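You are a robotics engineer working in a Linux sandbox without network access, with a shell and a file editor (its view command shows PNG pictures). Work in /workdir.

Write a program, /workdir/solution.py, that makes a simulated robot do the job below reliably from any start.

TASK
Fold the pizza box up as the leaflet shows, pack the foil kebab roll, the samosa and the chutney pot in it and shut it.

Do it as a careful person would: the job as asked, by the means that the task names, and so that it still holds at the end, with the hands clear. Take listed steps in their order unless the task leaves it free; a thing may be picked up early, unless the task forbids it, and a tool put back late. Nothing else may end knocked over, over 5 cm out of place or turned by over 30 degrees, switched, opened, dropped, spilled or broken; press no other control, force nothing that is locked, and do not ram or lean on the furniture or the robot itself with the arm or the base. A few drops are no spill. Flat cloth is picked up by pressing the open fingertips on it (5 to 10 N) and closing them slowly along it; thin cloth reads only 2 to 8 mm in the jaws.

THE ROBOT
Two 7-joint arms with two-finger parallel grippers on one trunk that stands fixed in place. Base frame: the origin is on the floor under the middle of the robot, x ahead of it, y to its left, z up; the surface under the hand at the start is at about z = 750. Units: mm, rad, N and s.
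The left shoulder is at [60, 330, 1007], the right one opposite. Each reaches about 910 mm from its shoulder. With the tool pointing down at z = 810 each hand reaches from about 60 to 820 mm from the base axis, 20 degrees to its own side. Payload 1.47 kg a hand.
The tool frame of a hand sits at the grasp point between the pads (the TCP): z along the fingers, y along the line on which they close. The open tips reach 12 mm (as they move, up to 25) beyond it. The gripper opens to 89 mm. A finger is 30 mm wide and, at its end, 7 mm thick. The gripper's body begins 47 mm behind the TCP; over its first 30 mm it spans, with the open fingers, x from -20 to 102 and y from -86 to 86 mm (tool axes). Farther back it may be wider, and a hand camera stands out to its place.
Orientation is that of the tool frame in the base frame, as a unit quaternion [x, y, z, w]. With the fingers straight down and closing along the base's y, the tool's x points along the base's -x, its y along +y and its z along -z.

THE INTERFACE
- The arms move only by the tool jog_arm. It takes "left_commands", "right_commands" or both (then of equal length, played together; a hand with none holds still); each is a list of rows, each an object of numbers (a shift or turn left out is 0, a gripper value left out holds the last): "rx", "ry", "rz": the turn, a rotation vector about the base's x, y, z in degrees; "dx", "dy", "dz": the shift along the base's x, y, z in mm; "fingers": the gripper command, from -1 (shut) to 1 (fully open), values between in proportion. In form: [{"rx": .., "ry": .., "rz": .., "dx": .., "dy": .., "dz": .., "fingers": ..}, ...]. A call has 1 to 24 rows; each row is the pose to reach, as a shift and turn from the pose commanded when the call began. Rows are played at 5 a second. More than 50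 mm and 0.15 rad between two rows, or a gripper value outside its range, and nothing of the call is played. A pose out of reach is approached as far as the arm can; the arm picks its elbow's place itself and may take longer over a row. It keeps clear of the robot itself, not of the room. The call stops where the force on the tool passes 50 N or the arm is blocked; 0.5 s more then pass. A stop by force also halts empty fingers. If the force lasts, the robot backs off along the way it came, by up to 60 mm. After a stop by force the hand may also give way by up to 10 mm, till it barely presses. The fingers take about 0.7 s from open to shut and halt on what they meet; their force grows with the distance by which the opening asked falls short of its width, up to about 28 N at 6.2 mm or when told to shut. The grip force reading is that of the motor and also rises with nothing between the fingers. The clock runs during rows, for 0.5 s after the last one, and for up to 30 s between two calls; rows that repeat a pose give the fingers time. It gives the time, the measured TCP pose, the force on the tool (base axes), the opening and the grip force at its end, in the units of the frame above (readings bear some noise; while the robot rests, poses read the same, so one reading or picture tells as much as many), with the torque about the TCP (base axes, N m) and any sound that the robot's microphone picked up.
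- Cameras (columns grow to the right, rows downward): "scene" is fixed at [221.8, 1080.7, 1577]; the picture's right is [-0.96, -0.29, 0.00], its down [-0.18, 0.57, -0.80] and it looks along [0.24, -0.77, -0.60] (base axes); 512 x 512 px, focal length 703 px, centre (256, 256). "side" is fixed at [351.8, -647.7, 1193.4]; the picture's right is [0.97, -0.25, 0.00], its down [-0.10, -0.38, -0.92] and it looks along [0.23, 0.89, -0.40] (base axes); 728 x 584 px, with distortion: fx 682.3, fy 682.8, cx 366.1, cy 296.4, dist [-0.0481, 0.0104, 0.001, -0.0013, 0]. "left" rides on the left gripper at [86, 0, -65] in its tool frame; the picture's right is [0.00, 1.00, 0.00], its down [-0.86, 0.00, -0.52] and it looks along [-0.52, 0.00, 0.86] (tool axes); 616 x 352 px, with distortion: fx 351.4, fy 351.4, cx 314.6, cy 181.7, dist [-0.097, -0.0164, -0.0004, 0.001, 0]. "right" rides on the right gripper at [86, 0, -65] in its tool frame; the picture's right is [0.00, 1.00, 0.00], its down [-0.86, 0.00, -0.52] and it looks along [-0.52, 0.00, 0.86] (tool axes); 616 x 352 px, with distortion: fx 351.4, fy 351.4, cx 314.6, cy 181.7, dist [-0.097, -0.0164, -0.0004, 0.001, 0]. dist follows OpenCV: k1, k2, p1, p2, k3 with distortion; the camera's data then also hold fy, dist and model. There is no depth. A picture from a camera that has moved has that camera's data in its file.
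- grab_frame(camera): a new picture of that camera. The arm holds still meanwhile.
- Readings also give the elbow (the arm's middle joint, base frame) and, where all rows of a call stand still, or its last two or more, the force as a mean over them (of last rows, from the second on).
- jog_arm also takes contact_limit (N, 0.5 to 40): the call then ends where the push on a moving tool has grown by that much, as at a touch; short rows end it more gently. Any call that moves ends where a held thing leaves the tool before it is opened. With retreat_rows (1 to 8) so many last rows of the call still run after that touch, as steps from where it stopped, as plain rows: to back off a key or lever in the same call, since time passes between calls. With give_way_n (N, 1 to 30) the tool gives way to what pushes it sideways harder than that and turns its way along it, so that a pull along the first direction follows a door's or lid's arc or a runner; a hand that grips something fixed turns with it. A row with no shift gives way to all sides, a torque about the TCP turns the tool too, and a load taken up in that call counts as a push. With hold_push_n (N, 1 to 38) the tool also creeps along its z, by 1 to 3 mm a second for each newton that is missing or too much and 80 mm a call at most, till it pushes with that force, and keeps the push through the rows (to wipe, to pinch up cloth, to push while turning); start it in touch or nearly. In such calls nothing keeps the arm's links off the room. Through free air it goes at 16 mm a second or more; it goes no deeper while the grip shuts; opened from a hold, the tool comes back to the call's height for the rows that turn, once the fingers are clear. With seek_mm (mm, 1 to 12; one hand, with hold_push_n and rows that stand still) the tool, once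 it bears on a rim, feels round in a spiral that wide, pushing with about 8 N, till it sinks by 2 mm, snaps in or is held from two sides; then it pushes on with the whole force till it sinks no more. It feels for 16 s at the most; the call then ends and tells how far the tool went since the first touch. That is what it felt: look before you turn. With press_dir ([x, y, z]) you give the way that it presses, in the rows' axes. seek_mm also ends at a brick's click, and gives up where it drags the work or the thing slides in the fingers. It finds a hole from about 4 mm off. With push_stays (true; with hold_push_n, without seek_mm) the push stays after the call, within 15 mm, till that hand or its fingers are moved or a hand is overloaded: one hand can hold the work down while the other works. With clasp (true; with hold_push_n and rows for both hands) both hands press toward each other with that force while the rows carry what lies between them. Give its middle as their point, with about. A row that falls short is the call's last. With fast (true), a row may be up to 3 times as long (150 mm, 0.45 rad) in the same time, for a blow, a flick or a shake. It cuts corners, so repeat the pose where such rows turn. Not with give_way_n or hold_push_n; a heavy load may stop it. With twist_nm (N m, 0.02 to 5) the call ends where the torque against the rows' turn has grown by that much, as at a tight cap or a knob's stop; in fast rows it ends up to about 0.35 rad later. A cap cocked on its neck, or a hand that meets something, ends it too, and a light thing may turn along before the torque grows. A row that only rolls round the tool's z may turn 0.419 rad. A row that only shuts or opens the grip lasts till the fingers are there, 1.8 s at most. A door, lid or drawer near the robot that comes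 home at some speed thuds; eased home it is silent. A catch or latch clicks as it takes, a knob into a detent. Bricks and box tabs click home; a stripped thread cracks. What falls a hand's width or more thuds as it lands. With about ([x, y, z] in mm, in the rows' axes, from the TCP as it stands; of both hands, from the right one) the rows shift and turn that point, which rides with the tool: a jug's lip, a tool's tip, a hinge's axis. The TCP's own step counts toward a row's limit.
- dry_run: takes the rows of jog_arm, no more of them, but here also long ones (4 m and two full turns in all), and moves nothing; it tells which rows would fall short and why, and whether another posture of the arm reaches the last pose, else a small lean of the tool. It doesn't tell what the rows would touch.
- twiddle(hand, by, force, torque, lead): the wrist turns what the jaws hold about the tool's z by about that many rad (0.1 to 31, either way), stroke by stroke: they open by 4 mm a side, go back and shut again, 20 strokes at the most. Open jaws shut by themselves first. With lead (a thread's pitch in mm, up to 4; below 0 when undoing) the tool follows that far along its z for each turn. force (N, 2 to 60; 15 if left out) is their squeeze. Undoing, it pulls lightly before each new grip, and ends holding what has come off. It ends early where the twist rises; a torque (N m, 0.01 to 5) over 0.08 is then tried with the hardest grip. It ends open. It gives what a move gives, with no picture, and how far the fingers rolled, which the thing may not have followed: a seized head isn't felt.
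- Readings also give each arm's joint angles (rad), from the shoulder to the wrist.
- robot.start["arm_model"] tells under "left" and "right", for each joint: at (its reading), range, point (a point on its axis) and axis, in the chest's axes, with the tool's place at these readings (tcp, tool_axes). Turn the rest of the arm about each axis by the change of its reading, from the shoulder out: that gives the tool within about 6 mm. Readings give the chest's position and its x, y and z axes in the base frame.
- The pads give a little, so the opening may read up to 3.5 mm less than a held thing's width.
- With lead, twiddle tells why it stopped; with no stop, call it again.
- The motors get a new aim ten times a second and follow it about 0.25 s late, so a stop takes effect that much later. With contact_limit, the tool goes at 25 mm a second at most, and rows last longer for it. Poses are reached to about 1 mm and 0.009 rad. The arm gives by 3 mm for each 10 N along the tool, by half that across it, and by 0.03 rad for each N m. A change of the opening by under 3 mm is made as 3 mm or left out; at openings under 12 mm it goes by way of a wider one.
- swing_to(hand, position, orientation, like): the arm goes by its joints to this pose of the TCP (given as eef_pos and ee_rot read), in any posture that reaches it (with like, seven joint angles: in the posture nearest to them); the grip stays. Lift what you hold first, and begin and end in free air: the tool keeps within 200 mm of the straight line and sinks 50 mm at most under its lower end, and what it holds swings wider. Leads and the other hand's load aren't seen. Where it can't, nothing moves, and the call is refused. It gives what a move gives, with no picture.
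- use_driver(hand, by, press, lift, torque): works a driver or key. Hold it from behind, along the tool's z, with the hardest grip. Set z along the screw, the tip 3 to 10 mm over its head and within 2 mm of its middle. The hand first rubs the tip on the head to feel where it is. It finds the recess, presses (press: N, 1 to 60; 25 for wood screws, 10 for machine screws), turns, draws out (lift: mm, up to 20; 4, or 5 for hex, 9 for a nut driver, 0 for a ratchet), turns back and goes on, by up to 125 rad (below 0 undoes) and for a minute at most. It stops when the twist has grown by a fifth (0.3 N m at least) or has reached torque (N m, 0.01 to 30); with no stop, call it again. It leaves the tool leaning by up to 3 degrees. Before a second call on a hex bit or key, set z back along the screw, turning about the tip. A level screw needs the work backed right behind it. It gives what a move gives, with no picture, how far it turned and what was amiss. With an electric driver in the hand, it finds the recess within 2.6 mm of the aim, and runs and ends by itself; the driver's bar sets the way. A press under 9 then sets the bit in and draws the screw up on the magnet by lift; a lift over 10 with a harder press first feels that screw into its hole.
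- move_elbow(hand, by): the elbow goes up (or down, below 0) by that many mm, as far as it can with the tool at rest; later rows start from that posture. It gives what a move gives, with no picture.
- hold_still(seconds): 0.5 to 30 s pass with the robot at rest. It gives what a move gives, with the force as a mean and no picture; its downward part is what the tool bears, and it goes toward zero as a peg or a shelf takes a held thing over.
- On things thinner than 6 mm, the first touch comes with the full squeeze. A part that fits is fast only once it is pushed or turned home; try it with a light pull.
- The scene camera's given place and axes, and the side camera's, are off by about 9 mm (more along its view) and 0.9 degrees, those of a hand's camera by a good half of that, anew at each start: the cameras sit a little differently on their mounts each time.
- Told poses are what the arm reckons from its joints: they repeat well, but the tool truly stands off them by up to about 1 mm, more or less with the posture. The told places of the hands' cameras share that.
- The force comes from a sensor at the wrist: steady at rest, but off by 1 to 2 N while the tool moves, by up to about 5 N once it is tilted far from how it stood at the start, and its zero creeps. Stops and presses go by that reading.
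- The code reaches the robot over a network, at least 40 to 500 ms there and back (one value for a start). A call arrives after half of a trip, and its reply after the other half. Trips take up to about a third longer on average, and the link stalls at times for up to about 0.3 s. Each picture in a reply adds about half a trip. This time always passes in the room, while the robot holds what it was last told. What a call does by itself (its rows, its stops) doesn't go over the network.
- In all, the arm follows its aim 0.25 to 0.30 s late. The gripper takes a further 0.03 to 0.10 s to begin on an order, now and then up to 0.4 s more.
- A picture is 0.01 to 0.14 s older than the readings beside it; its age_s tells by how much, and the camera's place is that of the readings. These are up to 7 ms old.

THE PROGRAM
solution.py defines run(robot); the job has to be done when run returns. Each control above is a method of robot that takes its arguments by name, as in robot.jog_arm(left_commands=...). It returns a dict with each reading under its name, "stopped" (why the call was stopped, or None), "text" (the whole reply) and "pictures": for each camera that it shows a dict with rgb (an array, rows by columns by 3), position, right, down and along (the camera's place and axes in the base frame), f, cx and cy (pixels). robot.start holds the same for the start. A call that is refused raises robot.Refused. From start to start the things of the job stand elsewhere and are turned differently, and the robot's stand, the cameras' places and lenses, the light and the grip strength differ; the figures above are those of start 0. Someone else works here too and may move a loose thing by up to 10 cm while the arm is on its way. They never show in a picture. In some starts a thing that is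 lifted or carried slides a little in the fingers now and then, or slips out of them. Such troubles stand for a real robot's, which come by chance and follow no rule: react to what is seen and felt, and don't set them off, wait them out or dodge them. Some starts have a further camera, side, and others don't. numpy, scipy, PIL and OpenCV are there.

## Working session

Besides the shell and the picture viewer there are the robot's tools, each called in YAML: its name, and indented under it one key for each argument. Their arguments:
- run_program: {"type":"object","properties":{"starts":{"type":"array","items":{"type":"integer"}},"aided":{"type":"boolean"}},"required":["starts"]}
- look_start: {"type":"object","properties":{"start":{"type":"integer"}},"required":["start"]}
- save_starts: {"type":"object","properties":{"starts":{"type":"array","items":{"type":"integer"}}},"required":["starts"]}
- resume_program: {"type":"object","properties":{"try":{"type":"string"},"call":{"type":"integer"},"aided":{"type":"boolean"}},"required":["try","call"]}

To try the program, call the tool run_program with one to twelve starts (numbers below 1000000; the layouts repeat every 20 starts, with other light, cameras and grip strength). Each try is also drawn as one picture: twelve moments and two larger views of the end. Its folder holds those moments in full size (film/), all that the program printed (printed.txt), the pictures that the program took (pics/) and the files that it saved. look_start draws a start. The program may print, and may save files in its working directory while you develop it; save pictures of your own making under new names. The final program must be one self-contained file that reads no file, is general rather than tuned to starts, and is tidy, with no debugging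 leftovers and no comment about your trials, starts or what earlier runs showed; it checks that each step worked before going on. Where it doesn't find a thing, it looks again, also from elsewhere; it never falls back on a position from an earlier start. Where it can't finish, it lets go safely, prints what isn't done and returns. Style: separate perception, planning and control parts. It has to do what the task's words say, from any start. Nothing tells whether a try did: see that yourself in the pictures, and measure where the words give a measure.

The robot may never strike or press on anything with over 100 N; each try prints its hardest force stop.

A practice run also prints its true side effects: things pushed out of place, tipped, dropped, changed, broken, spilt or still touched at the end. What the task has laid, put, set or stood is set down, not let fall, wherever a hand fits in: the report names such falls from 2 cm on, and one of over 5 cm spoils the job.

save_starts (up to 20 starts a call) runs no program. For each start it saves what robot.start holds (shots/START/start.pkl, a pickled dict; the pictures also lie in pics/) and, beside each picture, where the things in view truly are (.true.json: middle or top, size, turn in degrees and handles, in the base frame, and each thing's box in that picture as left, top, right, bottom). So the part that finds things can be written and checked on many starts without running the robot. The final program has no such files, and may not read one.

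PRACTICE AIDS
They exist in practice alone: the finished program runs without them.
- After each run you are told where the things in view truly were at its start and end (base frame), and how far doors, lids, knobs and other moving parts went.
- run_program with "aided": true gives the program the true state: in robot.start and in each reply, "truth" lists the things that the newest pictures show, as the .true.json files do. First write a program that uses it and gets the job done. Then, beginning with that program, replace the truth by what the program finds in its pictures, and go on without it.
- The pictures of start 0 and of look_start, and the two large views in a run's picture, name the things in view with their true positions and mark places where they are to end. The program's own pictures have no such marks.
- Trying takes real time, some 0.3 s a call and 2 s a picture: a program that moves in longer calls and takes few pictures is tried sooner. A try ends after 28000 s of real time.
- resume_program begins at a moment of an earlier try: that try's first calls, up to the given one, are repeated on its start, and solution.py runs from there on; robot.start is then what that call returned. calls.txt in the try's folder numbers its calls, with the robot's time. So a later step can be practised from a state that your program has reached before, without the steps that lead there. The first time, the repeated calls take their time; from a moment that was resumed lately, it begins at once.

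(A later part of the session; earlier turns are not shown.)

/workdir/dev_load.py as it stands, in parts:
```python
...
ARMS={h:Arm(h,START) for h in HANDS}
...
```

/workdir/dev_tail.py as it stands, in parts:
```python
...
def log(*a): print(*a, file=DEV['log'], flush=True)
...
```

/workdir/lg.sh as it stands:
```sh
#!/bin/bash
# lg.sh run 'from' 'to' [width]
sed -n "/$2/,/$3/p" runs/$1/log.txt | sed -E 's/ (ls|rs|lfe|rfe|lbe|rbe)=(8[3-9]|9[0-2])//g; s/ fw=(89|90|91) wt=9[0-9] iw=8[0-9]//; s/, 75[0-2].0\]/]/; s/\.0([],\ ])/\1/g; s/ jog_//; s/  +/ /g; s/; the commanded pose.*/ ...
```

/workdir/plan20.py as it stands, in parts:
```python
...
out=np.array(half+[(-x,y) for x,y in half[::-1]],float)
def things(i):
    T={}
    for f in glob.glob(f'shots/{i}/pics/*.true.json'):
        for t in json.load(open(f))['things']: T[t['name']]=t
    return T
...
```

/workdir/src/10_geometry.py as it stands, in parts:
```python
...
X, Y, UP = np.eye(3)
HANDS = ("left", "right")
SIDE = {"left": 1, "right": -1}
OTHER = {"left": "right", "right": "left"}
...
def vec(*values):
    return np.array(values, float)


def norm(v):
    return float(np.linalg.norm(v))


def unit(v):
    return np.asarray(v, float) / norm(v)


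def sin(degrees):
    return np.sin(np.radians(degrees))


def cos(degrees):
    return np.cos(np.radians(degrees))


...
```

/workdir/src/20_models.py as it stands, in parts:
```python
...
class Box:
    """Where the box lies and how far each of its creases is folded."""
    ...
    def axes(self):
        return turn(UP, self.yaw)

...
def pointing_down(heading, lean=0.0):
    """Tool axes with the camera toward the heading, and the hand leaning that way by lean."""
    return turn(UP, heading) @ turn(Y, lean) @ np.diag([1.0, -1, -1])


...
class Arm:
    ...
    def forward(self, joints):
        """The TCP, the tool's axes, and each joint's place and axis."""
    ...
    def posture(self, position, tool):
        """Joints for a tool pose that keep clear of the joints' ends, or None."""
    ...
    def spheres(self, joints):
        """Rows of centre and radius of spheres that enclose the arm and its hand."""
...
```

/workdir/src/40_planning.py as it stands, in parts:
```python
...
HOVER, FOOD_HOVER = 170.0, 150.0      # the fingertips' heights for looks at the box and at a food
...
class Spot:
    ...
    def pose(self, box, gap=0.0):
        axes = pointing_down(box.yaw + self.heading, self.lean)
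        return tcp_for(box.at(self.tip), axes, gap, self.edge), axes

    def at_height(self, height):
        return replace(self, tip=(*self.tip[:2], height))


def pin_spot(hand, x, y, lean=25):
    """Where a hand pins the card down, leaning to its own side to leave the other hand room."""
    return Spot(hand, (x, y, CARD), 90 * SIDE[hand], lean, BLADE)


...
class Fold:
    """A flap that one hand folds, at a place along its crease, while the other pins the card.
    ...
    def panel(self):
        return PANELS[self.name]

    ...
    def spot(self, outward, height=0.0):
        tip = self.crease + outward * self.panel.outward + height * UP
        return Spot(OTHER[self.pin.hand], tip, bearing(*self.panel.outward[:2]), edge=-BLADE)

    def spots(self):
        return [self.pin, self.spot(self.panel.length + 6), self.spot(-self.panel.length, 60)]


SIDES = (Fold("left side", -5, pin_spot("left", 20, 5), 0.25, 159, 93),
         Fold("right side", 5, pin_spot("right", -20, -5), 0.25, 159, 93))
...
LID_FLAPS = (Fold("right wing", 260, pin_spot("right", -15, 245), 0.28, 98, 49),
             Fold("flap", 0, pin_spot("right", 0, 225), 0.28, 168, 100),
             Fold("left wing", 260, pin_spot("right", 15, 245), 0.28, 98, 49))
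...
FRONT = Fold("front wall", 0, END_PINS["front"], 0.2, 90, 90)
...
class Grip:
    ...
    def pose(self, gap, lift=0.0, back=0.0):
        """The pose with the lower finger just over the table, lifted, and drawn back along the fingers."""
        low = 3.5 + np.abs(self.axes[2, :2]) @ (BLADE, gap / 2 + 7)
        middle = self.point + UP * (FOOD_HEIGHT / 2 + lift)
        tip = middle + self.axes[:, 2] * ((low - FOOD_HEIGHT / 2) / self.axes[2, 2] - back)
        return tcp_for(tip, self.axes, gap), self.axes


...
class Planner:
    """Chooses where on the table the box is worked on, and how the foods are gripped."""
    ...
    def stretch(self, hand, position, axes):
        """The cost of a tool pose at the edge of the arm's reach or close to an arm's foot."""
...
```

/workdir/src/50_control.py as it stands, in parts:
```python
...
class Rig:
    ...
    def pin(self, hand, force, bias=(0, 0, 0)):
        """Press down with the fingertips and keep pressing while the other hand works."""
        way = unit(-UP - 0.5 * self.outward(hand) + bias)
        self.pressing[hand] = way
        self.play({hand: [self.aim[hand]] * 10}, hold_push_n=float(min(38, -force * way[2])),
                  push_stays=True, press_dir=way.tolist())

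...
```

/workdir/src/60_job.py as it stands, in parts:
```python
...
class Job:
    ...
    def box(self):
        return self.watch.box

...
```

```bash
cd /workdir && cat > t11.py <<'E'
from dev_load import *
from plan20 import things
print(ARMS['left'].limits)
def mk(name,hand):
    sx=-1 if name=='left side' else 1
    return Fold(name,5*SIDE[OTHER[hand]],pin_spot(hand,-20*sx,5*SIDE[hand]),.25,159,93)
def room(h,q): a=ARMS[h]; return np.minimum(q-a.limits[:,0],a.limits[:,1]-q).min()
def gap(box,pair):
    sp=[];r=[]
    for s in pair:
        q=ARMS[s.hand].posture(*s.pose(box))
        if q is None: return -999,0
        sp.append(ARMS[s.hand].spheres(q)); r.append(room(s.hand,q))
    a,b=sp
    return round((np.linalg.norm(a[:,None,:3]-b[:,:3],axis=2)-a[:,None,3]-b[:,3]).min()),min(r)
P=Planner(ARMS,None)
for i in range(20):
    b=things(i)['pizza box']; box=Box(*b['centre'][:2],b['yaw']); out=[]
    for name in ('left side','right side'):
        for hand in HANDS:
            f=mk(name,hand); s=f.spots()
            g=[gap(box,p) for p in ((s[0].at_height(HOVER),s[1].at_height(HOVER)),(s[0],s[1]),(s[0],s[2]))]
            st=max(P.stretch(x.hand,*x.pose(box)) for x in s)
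            out.append(f"{name[0]}/pin {hand[0]}: {min(x[0] for x in g):4d} r{min(x[1] for x in g):.2f} s{st:5.1f}")
    print(f"{i:2d} {box.x:4.0f} {box.y:5.0f} {box.yaw:3.0f} |",' | '.join(out))
E
python3 t11.py
```

```text
[[-3.05  3.05]
 [-2.02  2.06]
 [-3.05  3.05]
 [-0.05  3.16]
 [-3.05  3.05]
 [-1.66  3.11]
 [-3.05  3.05]]
 0  503    51  15 | l/pin l:  -30 r0.47 s  0.0 | l/pin r:  -30 r0.75 s  0.0 | r/pin l: -999 r0.00 s 77.6 | r/pin r:  -30 r1.14 s  0.0
 1  376    47  10 | l/pin l:  -35 r0.57 s  0.0 | l/pin r:  -30 r0.45 s  0.0 | r/pin l:  -30 r0.55 s  0.0 | r/pin r:  -30 r0.75 s  0.0
 2  496   -21   1 | l/pin l:  -30 r0.61 s  0.0 | l/pin r:  -30 r0.80 s  0.0 | r/pin l:  -30 r0.96 s  0.2 | r/pin r:  -30 r0.70 s  0.8
 3  467   147   5 | l/pin l:  -37 r0.78 s  0.0 | l/pin r:  -30 r0.34 s  0.0 | r/pin l: -999 r0.00 s163.1 | r/pin r:  -30 r0.84 s  0.0
 4  477    23  11 | l/pin l:  -30 r0.49 s  0.0 | l/pin r:  -30 r0.73 s  0.0 | r/pin l:  -30 r0.68 s  0.9 | r/pin r:  -30 r0.98 s  0.0
 5  582   154  32 | l/pin l:  -30 r0.36 s  0.0 | l/pin r: -999 r0.00 s 24.3 | r/pin l: -999 r0.00 s1906.1 | r/pin r:  -30 r0.98 s  0.4
 6  527    32  14 | l/pin l:  -30 r0.43 s  0.0 | l/pin r:  -30 r0.86 s  0.0 | r/pin l: -999 r0.00 s119.5 | r/pin r:  -30 r0.96 s  0.2
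 7  552   -64  18 | l/pin l:  -30 r0.29 s  0.0 | l/pin r:  -33 r1.23 s  0.0 | r/pin l: -999 r0.00 s 30.6 | r/pin r: -999 r0.00 s 59.7
 8  491    -8  -5 | l/pin l:  -30 r0.75 s  0.0 | l/pin r:  -30 r0.60 s  0.0 | r/pin l:  -30 r0.97 s  0.1 | r/pin r:  -30 r0.75 s  0.7
 9  553    40  32 | l/pin l:  -30 r0.03 s  0.0 | l/pin r:  -32 r1.10 s  0.0 | r/pin l: -999 r0.00 s411.7 | r/pin r:  -30 r1.08 s  0.0
10  530    84   1 | l/pin l:  -30 r0.90 s  0.0 | l/pin r:  -30 r0.45 s  0.0 | r/pin l: -999 r0.00 s205.6 | r/pin r:  -30 r0.92 s  0.3
11  419   198  11 | l/pin l:  -45 r0.58 s  0.0 | l/pin r:  -30 r0.18 s  2.8 | r/pin l: -999 r0.00 s239.8 | r/pin r:  -30 r0.78 s  0.0
12  559    16  20 | l/pin l:  -30 r0.27 s  0.0 | l/pin r:  -30 r1.05 s  0.0 | r/pin l: -999 r0.00 s284.4 | r/pin r: -999 r0.00 s  1.2
13  527    47  20 | l/pin l:  -30 r0.35 s  0.0 | l/pin r:  -30 r0.87 s  0.0 | r/pin l: -999 r0.00 s205.7 | r/pin r:  -30 r1.08 s  0.0
14  439  -134  19 | l/pin l:  -30 r0.11 s  1.3 | l/pin r:  -44 r0.83 s  0.0 | r/pin l:  -30 r0.41 s  0.0 | r/pin r:  -30 r0.70 s  0.1
15  506    89   8 | l/pin l:  -30 r0.76 s  0.0 | l/pin r:  -30 r0.59 s  0.0 | r/pin l: -999 r0.00 s161.8 | r/pin r:  -30 r1.10 s  0.0
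16  477   -36  24 | l/pin l:  -30 r0.10 s  0.0 | l/pin r:  -35 r1.07 s  0.0 | r/pin l:  -30 r0.59 s  0.2 | r/pin r:  -30 r0.97 s  0.0
17  481    61  13 | l/pin l:  -30 r0.56 s  0.0 | l/pin r:  -30 r0.65 s  0.0 | r/pin l: -999 r0.00 s 27.4 | r/pin r:  -30 r1.09 s  0.0
18  582   -84  23 | l/pin l:  -30 r0.31 s  0.0 | l/pin r:  -34 r1.26 s  0.0 | r/pin l: -999 r0.00 s112.0 | r/pin r: -999 r0.00 s193.9
19  465    43  25 | l/pin l:  -30 r0.27 s  0.0 | l/pin r:  -31 r0.79 s  0.0 | r/pin l: -999 r0.00 s  5.8 | r/pin r:  -30 r1.07 s  0.0
```

```bash
cd /workdir && sed -i 's/sp.append(ARMS\[s.hand\].spheres(q))/sp.append(ARMS[s.hand].spheres(q)[:-7])/' t11.py && python3 t11.py | tail -20; grep -n "would m" runs/063_start11/log.txt | cut -c170-400; grep -n -i "would meet" runs/063_start11/*.txt | cut -c1-400 | head -3
```

```text
 0  503    51  15 | l/pin l:  -30 r0.47 s  0.0 | l/pin r:  -30 r0.75 s  0.0 | r/pin l: -999 r0.00 s 77.6 | r/pin r:  -30 r1.14 s  0.0
 1  376    47  10 | l/pin l:  -35 r0.57 s  0.0 | l/pin r:  -30 r0.45 s  0.0 | r/pin l:  -30 r0.55 s  0.0 | r/pin r:  -30 r0.75 s  0.0
 2  496   -21   1 | l/pin l:  -30 r0.61 s  0.0 | l/pin r:  -30 r0.80 s  0.0 | r/pin l:  -30 r0.96 s  0.2 | r/pin r:  -30 r0.70 s  0.8
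 3  467   147   5 | l/pin l:  -37 r0.78 s  0.0 | l/pin r:  -30 r0.34 s  0.0 | r/pin l: -999 r0.00 s163.1 | r/pin r:  -30 r0.84 s  0.0
 4  477    23  11 | l/pin l:  -30 r0.49 s  0.0 | l/pin r:  -30 r0.73 s  0.0 | r/pin l:  -30 r0.68 s  0.9 | r/pin r:  -30 r0.98 s  0.0
 5  582   154  32 | l/pin l:  -30 r0.36 s  0.0 | l/pin r: -999 r0.00 s 24.3 | r/pin l: -999 r0.00 s1906.1 | r/pin r:  -30 r0.98 s  0.4
 6  527    32  14 | l/pin l:  -30 r0.43 s  0.0 | l/pin r:  -30 r0.86 s  0.0 | r/pin l: -999 r0.00 s119.5 | r/pin r:  -30 r0.96 s  0.2
 7  552   -64  18 | l/pin l:  -30 r0.29 s  0.0 | l/pin r:  -33 r1.23 s  0.0 | r/pin l: -999 r0.00 s 30.6 | r/pin r: -999 r0.00 s 59.7
 8  491    -8  -5 | l/pin l:  -30 r0.75 s  0.0 | l/pin r:  -30 r0.60 s  0.0 | r/pin l:  -30 r0.97 s  0.1 | r/pin r:  -30 r0.75 s  0.7
 9  553    40  32 | l/pin l:  -30 r0.03 s  0.0 | l/pin r:  -32 r1.10 s  0.0 | r/pin l: -999 r0.00 s411.7 | r/pin r:  -30 r1.08 s  0.0
10  530    84   1 | l/pin l:  -30 r0.90 s  0.0 | l/pin r:  -30 r0.45 s  0.0 | r/pin l: -999 r0.00 s205.6 | r/pin r:  -30 r0.92 s  0.3
11  419   198  11 | l/pin l:  -45 r0.58 s  0.0 | l/pin r:  -30 r0.18 s  2.8 | r/pin l: -999 r0.00 s239.8 | r/pin r:  -30 r0.78 s  0.0
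12  559    16  20 | l/pin l:  -30 r0.27 s  0.0 | l/pin r:  -30 r1.05 s  0.0 | r/pin l: -999 r0.00 s284.4 | r/pin r: -999 r0.00 s  1.2
13  527    47  20 | l/pin l:  -30 r0.35 s  0.0 | l/pin r:  -30 r0.87 s  0.0 | r/pin l: -999 r0.00 s205.7 | r/pin r:  -30 r1.08 s  0.0
14  439  -134  19 | l/pin l:  -30 r0.11 s  1.3 | l/pin r:  -44 r0.83 s  0.0 | r/pin l:  -30 r0.41 s  0.0 | r/pin r:  -30 r0.70 s  0.1
15  506    89   8 | l/pin l:  -30 r0.76 s  0.0 | l/pin r:  -30 r0.59 s  0.0 | r/pin l: -999 r0.00 s161.8 | r/pin r:  -30 r1.10 s  0.0
16  477   -36  24 | l/pin l:  -30 r0.10 s  0.0 | l/pin r:  -35 r1.07 s  0.0 | r/pin l:  -30 r0.59 s  0.2 | r/pin r:  -30 r0.97 s  0.0
17  481    61  13 | l/pin l:  -30 r0.56 s  0.0 | l/pin r:  -30 r0.65 s  0.0 | r/pin l: -999 r0.00 s 27.4 | r/pin r:  -30 r1.09 s  0.0
18  582   -84  23 | l/pin l:  -30 r0.31 s  0.0 | l/pin r:  -34 r1.26 s  0.0 | r/pin l: -999 r0.00 s112.0 | r/pin r: -999 r0.00 s193.9
19  465    43  25 | l/pin l:  -30 r0.27 s  0.0 | l/pin r:  -31 r0.79 s  0.0 | r/pin l: -999 r0.00 s  5.8 | r/pin r:  -30 r1.07 s  0.0
 as far as the arm can: row 6 (row 6: the arm would meet the other arm; short by 7.0 mm and 0.0 rad)
 far as the arm can: row 6 (row 6: the arm would meet the other arm; short by 7.0 mm and 0.0 rad)
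runs/063_start11/log.txt:75:  # 76 157.2 jog_ r [328.5 175.4 820.1] F[-4.3 -0.1 -1.7] g0.0/22.2 (l F[ 8.6 -1.7 31.8]) [[430.0, 203.0, 751.0] 13.0 ls=94 rbe=1] right hand out of reach, approached as far as the arm can: row 6 (row 6: the arm would meet the other arm; short by 7.0 mm and 0.0 rad)
runs/063_start11/log.txt:107:  # 108 227.4 jog_ r [366.3 185.5 819.4] F[-4.3 -1.6 -1.1] g0.0/21.7 (l F[ 6.7 -3.  30.9]) [[461.0, 213.0, 751.0] 14.0 ls=102] right hand out of reach, approached as far as the arm can: row 6 (row 6: the arm would meet the other arm; short by 7.0 mm and 0.0 rad)
```

```bash
cd /workdir && cat > t12.py <<'E'
from dev_load import *
def links(h,pose):
    a=ARMS[h]; q=a.posture(*pose); tcp,tool,places,_=a.forward(q)
    knots=[*places[[0,2,3,4,6]],tcp-85*tool[:,2]]
    return [np.linspace(a,b,30) for a,b in zip(knots,knots[1:])],knots,q
def table(box,pin,pose):
    A,ka,qa=links(pin.hand,pin.pose(box)); B,kb,qb=links(OTHER[pin.hand],pose)
    print(np.array([[np.linalg.norm(a[:,None]-b,axis=2).min() for b in B] for a in A]).round())
    return ka,kb
f=SIDES[0]
for box,p in ((Box(430,203,13),(328.5,175.4,820.1)),(Box(461,213,14),(366.3,185.5,819.4))):
    ka,kb=table(box,f.pin,(vec(*p),f.spots()[1].pose(box)[1]))
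print(np.array(ka).round(),np.array(kb).round())
for box in (Box(467,147,5),Box(376,47,10)):
    table(box,f.pin,f.spot(-43,20).pose(box))
E
python3 t12.py; ./lg.sh 063_start3 'STEP fold the left' 'DONE' 160 | tail -22
```

```text
[[595. 554. 336. 312. 312.]
 [581. 541. 362. 362. 399.]
 [555. 507. 179. 111. 111.]
 [584. 532. 183. 110. 110.]
 [654. 602. 258. 153. 138.]]
[[594. 554. 352. 341. 341.]
 [586. 548. 366. 366. 403.]
 [559. 511. 181. 110. 110.]
 [585. 533. 184. 108. 108.]
 [651. 599. 254. 147. 132.]]
[[  60.  330. 1007.]
 [ 121.  359. 1292.]
 [ 172.  350. 1282.]
 [ 390.  283. 1015.]
 [ 465.  281.  917.]
 [ 471.  254.  858.]] [[  60. -330. 1007.]
 [ 219. -232. 1233.]
 [ 232. -189. 1205.]
 [ 347.  112. 1066.]
 [ 366.  185.  969.]
 [ 366.  185.  904.]]
[[613. 576. 404. 398. 399.]
 [597. 560. 405. 405. 439.]
 [552. 503. 173. 118. 118.]
 [565. 514. 173.  97.  97.]
 [620. 568. 219. 112.  96.]]
[[630. 589. 423. 398. 398.]
 [597. 554. 429. 429. 457.]
 [513. 491. 174. 120. 120.]
 [513. 500. 174.  98.  98.]
 [552. 570. 221. 112.  96.]]
 # 69 126.7 r [321. 126.8 783.9] F[-20.9 -1.6 -0.6] g0.0/21.8 (l F[ 9.2 -4.5 29.6]) [[477, 151] 6 ls=10]
 # 70 128.1 r [324.9 127.3 796.5] F[-22.2 -5.3 3.9] g0.0/22.4 (l F[ 9.6 -4.2 29.4]) [[477, 151] 6 ls=25]
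 # 71 129.4 r [330.3 128.1 806.6] F[-20.9 -6.1 9.4] g0.0/22 (l F[ 9.7 -4.1 29.1]) [[477, 151] 6 ls=38]
 # 72 130.8 r [323.9 126.9 795.3] F[-8. 2.6 1.6] g0.0/22.2 (l F[ 9.2 -4.2 30. ]) [[477, 151] 6 ls=24]
 # 73 133.5 r [320.9 126.2 775.8] F[-0.6 0. -0.2] g0.0/19.5 (l F[ 8.7 -4. 30.4]) [[477, 151] 6 ls=15]
 # 74 136.2 r [342.8 128.7 809.5] F[-6.1 -4. 1.9] g0.0/21.9 (l F[ 8.8 -3.8 30.2]) [[477, 151] 6 ls=57]
 # 75 138.6 r [398.5 135.5 810. ] F[-3.6 -1.7 0.9] g0.0/21.6 (l F[ 8.7 -3.8 30.2]) [[477, 151] 6 ls=130]
 # 76 139.7 r [401.8 136. 807.7] F[-4.9 -1.4 2.5] g0.0/22 (l F[ 8.7 -3.7 30.2]) [[477, 152] 6 ls=135 lfe=-1 lbe=-1]
 # 77 140.8 r [404.4 136.5 804.9] F[-7.6 -3.8 5.8] g0.0/21.8 (l F[ 8.6 -3.6 30.2]) [[477, 152] 6 ls=140 lfe=-10 lbe=-10]
 # 78 141.8 r [406.5 136.5 802.2] F[-8.6 -4.2 9. ] g0.0/22.6 (l F[ 8.8 -3.7 30. ]) [[477, 152] 6 ls=144 lfe=-20 lbe=-20]
 # 79 142.9 r [408.4 136.8 799.4] F[-10.1 -4.8 12.2] g0.0/21.6 (l F[ 8.9 -3.8 29.9]) [[477, 152] 6 ls=149 lfe=-33 lbe=-33]
 # 80 143.9 r [411.6 137. 793.9] F[-7.6 -1.3 9.6] g0.0/22 (l F[ 8.7 -3.8 30.3]) [[477, 152] 6 ls=157 lfe=-64 lbe=-64]
 # 81 147.1 hold (l F[ 8.6 -3.7 30.1]) [[477, 152] 6 ls=159 lfe=-72 lbe=-72]
 # 82 149.3 r [379.8 132.7 820.8] F[-0.2 0.1 -0.4] g0.0/19.2 (l F[ 8.3 -3.6 30.4]) [[477, 152] 6 ls=102 lfe=-37 lbe=-37]
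 # 83 152 r [356.4 129.8 820.3] F[ 0.2 -0.3 0.1] g0.0/19.5 (l F[ 8. -3.7 30.3]) [[477, 152] 6 lfe=-37 lbe=-37]
 # 84 153 r [352.2 129.5 842.8] F[ 0.2 -0.5 -0.4] g0.0/18.8 (l F[ 7.9 -3.4 30.9]) [[477, 152] 6 lfe=-37 lbe=-37]
 # 85 154 r [351.3 129. 882.2] F[ 0.2 -0.3 -0.3] g0.0/19.4 (l F[ 7.8 -3.7 30.1]) [[477, 152] 6 lfe=-37 lbe=-37]
 # 86 155.9 r [311.1 125.8 943.2] F[ 0. -0.5 0.1] g0.0/19.8 (l F[ 8. -3.6 30.5]) [[477, 152] 6 lfe=-37 lbe=-37]
 # 87 157.8 l [490.1 153.7 798.7] F[-0.3 -0.4 -0.8] g0.0/22.9 [[476, 152] 6 lfe=-37 lbe=-37]
FIT 18 q=0.94 err 0.9 -1.4 0.2/91.6 lfe=-37/-37.4 lbe=-35/-37.4
FIT 18 q=0.94 err 0.9 -1.4 0.2/91.6 lfe=-37/-37.4 lbe=-35/-37.4
DONE fold the left side up [[476, 152] 6 lfe=-37 lbe=-37]
```

```bash
cd /workdir && cat > t13.py <<'E'
import re,glob,sys,numpy as np
np.set_printoptions(precision=1,suppress=True)
OUT={'left side':180,'right side':0,'front wall':-90,'right wing':0,'flap':90,'left wing':180}
rows={}
for d in sorted(glob.glob(f'runs/{sys.argv[1]}_start*')):
    step=None; seq=[]
    def flush():
        global seq
        if len(seq)>3:
            k=[i for i,s in enumerate(seq) if s[0]>8]
            if k:
                a=max(k[0]-2,0); b=[i for i in k if i<k[0]+11][-1]; S=np.array(seq[a:b+1]); j=S[:,0].argmax()
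                rows.setdefault(step,[]).append(f"{d[-2:].strip('t'):>2} P{S[:,0].max():4.1f} br0 {S[0,1]:4.1f} lat0 {S[0,2]:4.1f} N0 {S[0,3]:4.1f} | brmax {S[:,1].max():4.1f} ratio {(np.hypot(S[:,1],S[:,2])/np.maximum(S[:,3],9)).max():.2f} slid {np.hypot(*(S[-1,4:6]-S[0,4:6])):.0f} {'STOP' if S[-1,3]<9 or seq[-1][3]<9 else ''}")
        seq=[]
    for l in open(d+'/log.txt'):
        if l.startswith(('STEP','SETBACK','DONE')):
            flush()
            if l.startswith('STEP'): step=next((k for k in OUT if k in l),None)
        m=re.search(r'jog_ \w \[.*?\] F\[(.*?)\].*\(\w F\[(.*?)\]\) \[\[(.*?)\] ([-\d.]+)',l)
        if m and step:
            W,H=(np.array(x.split(),float) for x in m.groups()[:2]); c=np.array(m[3].split(','),float); a=np.radians(float(m[4])+OUT[step])
            o=np.array([np.cos(a),np.sin(a),0]); t=np.array([-o[1],o[0],0])
            seq.append((W@o,-H@o,H@t,H[2],*c[:2]))
for k,v in rows.items(): print(k); print('\n'.join(v))
E
python3 t13.py 063
```

```text
left side
10 P23.3 br0  8.3 lat0  4.2 N0 30.3 | brmax  9.9 ratio 0.38 slid 1 
11 P19.3 br0  5.1 lat0  6.3 N0 31.8 | brmax  6.6 ratio 0.27 slid 2 STOP
11 P23.0 br0  4.3 lat0  4.6 N0 31.7 | brmax  9.0 ratio 0.32 slid 4 
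12 P23.6 br0  8.6 lat0  4.9 N0 30.2 | brmax  9.9 ratio 0.38 slid 0 
 2 P25.4 br0  7.6 lat0  5.5 N0 30.4 | brmax  8.6 ratio 0.31 slid 3 
 2 P26.6 br0  8.1 lat0  5.8 N0 29.8 | brmax  8.8 ratio 0.36 slid 1 
 2 P27.0 br0  8.5 lat0  6.3 N0 28.9 | brmax  8.8 ratio 0.38 slid 0 
 3 P17.5 br0  5.0 lat0  5.7 N0 32.4 | brmax  5.7 ratio 0.26 slid 1 STOP
 3 P22.6 br0  6.1 lat0  6.0 N0 31.4 | brmax  9.2 ratio 0.36 slid 3 
 4 P17.1 br0  4.3 lat0  3.1 N0 33.6 | brmax  4.6 ratio 0.17 slid 0 STOP
 4 P17.2 br0  6.7 lat0  5.1 N0 31.7 | brmax  7.1 ratio 0.28 slid 0 STOP
 4 P22.9 br0  6.9 lat0  5.4 N0 31.8 | brmax  8.2 ratio 0.30 slid 1 
 6 P23.3 br0  8.0 lat0  5.5 N0 31.2 | brmax  9.2 ratio 0.37 slid 1 
 7 P24.1 br0  9.1 lat0  7.8 N0 27.2 | brmax 10.5 ratio 0.46 slid 5 
 8 P24.1 br0  8.7 lat0  5.5 N0 29.8 | brmax 11.0 ratio 0.44 slid 1 
 9 P22.1 br0  7.2 lat0  5.2 N0 30.4 | brmax  7.9 ratio 0.32 slid 1 STOP
right side
10 P22.8 br0  7.1 lat0  0.2 N0 38.3 | brmax  8.0 ratio 0.21 slid 1 
12 P21.8 br0  7.3 lat0 -0.9 N0 37.9 | brmax  8.3 ratio 0.22 slid 0 
 3 P23.0 br0  6.7 lat0  0.7 N0 35.9 | brmax  7.8 ratio 0.21 slid 1 
 4 P22.6 br0  7.9 lat0  0.8 N0 37.1 | brmax  9.2 ratio 0.24 slid 1 
 6 P23.3 br0  7.5 lat0 -0.8 N0 37.3 | brmax  8.7 ratio 0.23 slid 1 
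 7 P22.0 br0  8.8 lat0 -0.0 N0 38.5 | brmax  9.1 ratio 0.24 slid 1 
 8 P22.6 br0  8.9 lat0  0.0 N0 37.2 | brmax  9.5 ratio 0.25 slid 0 
front wall
10 P23.1 br0  3.1 lat0 -2.3 N0 36.4 | brmax  4.9 ratio 0.15 slid 2 
12 P21.7 br0  0.4 lat0 -3.0 N0 36.0 | brmax  4.4 ratio 0.15 slid 3 
 3 P22.0 br0  2.3 lat0 -3.1 N0 35.8 | brmax  6.1 ratio 0.19 slid 1 
 4 P23.2 br0  4.4 lat0 -3.2 N0 36.7 | brmax  6.1 ratio 0.19 slid 1 
 6 P22.1 br0  2.5 lat0 -3.0 N0 36.7 | brmax  5.2 ratio 0.16 slid 1 
 7 P23.2 br0  1.7 lat0 -2.1 N0 35.8 | brmax  5.5 ratio 0.17 slid 2 
 8 P22.1 br0  2.0 lat0 -3.4 N0 36.1 | brmax  5.3 ratio 0.17 slid 2 
right wing
10 P22.2 br0  8.5 lat0 -0.7 N0 37.3 | brmax  9.2 ratio 0.25 slid 0 
12 P23.1 br0  7.9 lat0 -0.4 N0 36.7 | brmax  8.6 ratio 0.23 slid 0 
 3 P22.4 br0  8.0 lat0 -0.2 N0 36.7 | brmax  8.8 ratio 0.24 slid 0 
 4 P23.5 br0  7.8 lat0 -0.6 N0 37.2 | brmax  8.5 ratio 0.23 slid 0 
 6 P21.3 br0  6.7 lat0 -1.0 N0 37.1 | brmax  7.4 ratio 0.20 slid 0 
 7 P23.4 br0  7.2 lat0  0.8 N0 36.3 | brmax  8.0 ratio 0.22 slid 0 
 8 P23.1 br0  8.6 lat0  0.3 N0 36.9 | brmax  9.3 ratio 0.25 slid 0 
flap
10 P22.5 br0  8.5 lat0  0.9 N0 37.5 | brmax  9.3 ratio 0.25 slid 0 
12 P24.1 br0  9.2 lat0  1.1 N0 37.8 | brmax 10.1 ratio 0.27 slid 0 
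 3 P23.9 br0  9.6 lat0  1.8 N0 38.3 | brmax 10.6 ratio 0.28 slid 0 
 4 P23.4 br0  8.0 lat0  2.0 N0 39.3 | brmax  8.6 ratio 0.22 slid 0 
 6 P24.0 br0 11.9 lat0  3.2 N0 39.5 | brmax 12.6 ratio 0.33 slid 0 
 7 P23.8 br0 10.9 lat0  1.2 N0 38.0 | brmax 11.7 ratio 0.31 slid 0 
 8 P21.7 br0 10.0 lat0  3.8 N0 39.6 | brmax 10.7 ratio 0.29 slid 0 
left wing
10 P24.0 br0 10.0 lat0 -6.0 N0 26.6 | brmax 12.2 ratio 0.53 slid 1 
12 P23.9 br0  9.5 lat0 -5.9 N0 27.6 | brmax 11.4 ratio 0.47 slid 1 
 3 P24.8 br0  9.8 lat0 -6.2 N0 26.8 | brmax 12.1 ratio 0.53 slid 1 
 4 P24.0 br0  9.3 lat0 -5.6 N0 28.9 | brmax 12.6 ratio 0.53 slid 1 
 6 P24.4 br0  8.2 lat0 -4.4 N0 28.4 | brmax 11.4 ratio 0.44 slid 1 
 7 P23.5 br0 10.1 lat0 -6.7 N0 26.9 | brmax 12.1 ratio 0.52 slid 1 
 8 P23.7 br0  9.7 lat0 -7.1 N0 26.4 | brmax 11.3 ratio 0.50 slid 0 
```

```bash
cd /workdir && cat > t14.py <<'E'
from dev_load import *
import re
F={f.name:f for f in (*SIDES,*LID_FLAPS,FRONT)}
data=[]
for d in sorted(glob.glob('runs/063_start*')+glob.glob('runs/059_start*')):
    step=None; prev=None
    for l in open(d+'/log.txt'):
        if l.startswith('STEP'): step=next((k for k in F if k in l),None)
        m=re.search(r'jog_ (\w) \[(.*?)\] F\[(.*?)\] g\S+ \[\[(.*?)\] ([-\d.]+)',l)
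        if m and step:
            p,f=(np.array(x.split(),float) for x in m.groups()[1:3])
            if f[2]>22 and prev is not None and prev[2]<3:
                fold=F[step]; h=fold.pin.hand; box=Box(0,0,float(m[5]))
                o=unit((p-ARMS[h].shoulder)*[1,1,0]); t=np.cross(UP,o)*SIDE[h]; way=-UP-.5*o+box.axes@(fold.brace*fold.panel.outward)
                ln=pointing_down(box.yaw+fold.pin.heading,fold.pin.lean)[:,2]
                data.append((step,np.array([o,t,UP])@way,np.array([o,t,UP])@-f/f[2],np.array([o,t,UP])@ln,norm((p-ARMS[h].shoulder)[:2])))
            prev=f
W,Fo,Ln,R=(np.array([x[k] for x in data]) for k in (1,2,3,4)); print(len(W))
for k,n in ((0,'r'),(1,'t')):
    for cols,names in ((np.c_[np.ones(len(W)),W[:,k]],'1 w'),(np.c_[np.ones(len(W)),W[:,0],W[:,1],Ln[:,k],(R-550)/100],'1 wr wt lean R')):
        c=np.linalg.lstsq(cols,Fo[:,k],rcond=None)[0]; print(n,names,c,'rms',(cols@c-Fo[:,k]).std().round(3))
for s in F:
    i=[j for j,x in enumerate(data) if x[0]==s]; print(s,W[i].mean(0),Fo[i].mean(0),Fo[i].std(0),Ln[i].mean(0),R[i].mean().round())
E
python3 t14.py
```

```text
Traceback (most recent call last):
  File "/workdir/t14.py", line 11, in <module>
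    p,f=(np.array(x.split(),float) for x in m.groups()[1:3])
    ^^^
  File "/workdir/t14.py", line 11, in <genexpr>
    p,f=(np.array(x.split(),float) for x in m.groups()[1:3])
         ~~~~~~~~^^^^^^^^^^^^^^^^^
ValueError: could not convert string to float: '0.1]'
```

```bash
cd /workdir && sed -i 's/F\\\[(.\*?)\\\] g/F\\[([^]]*)\\] g/' t14.py && python3 t14.py
```

```text
Traceback (most recent call last):
  File "/workdir/t14.py", line 11, in <module>
    p,f=(np.array(x.split(),float) for x in m.groups()[1:3])
    ^^^
  File "/workdir/t14.py", line 11, in <genexpr>
    p,f=(np.array(x.split(),float) for x in m.groups()[1:3])
         ~~~~~~~~^^^^^^^^^^^^^^^^^
ValueError: could not convert string to float: '1080.6]'
```

```bash
cd /workdir && sed -i 's/(\\w) \\\[(.\*?)\\\] F/(\\w) \\[([^]]*)\\] F/' t14.py && python3 t14.py
```

```text
77
r 1 w [0.62 1.38] rms 0.081
r 1 wr wt lean R [ 0.61  1.45 -0.03  0.21 -0.07] rms 0.058
t 1 w [0.05 0.63] rms 0.046
t 1 wr wt lean R [-0.05 -0.04  0.68 -0.32 -0.03] rms 0.024
left side [-0.68 -0.16 -1.  ] [-0.27 -0.03 -1.  ] [0.08 0.07 0.  ] [ 0.28 -0.31 -0.91] 527.0
right side [-0.33  0.18 -1.  ] [ 0.15  0.16 -1.  ] [0.03 0.02 0.  ] [ 0.3  -0.29 -0.91] 571.0
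right wing [-0.33  0.22 -1.  ] [ 0.13  0.18 -1.  ] [0.03 0.02 0.  ] [ 0.33 -0.26 -0.91] 656.0
flap [-0.29 -0.18 -1.  ] [ 0.24 -0.11 -1.  ] [0.04 0.02 0.  ] [ 0.32 -0.27 -0.91] 650.0
left wing [-0.68 -0.21 -1.  ] [-0.44 -0.12 -1.  ] [0.06 0.03 0.  ] [ 0.32 -0.27 -0.91] 672.0
front wall [-0.39 -0.17 -1.  ] [ 0.12 -0.01 -1.  ] [0.03 0.03 0.  ] [ 0.16 -0.26 -0.95] 447.0
```

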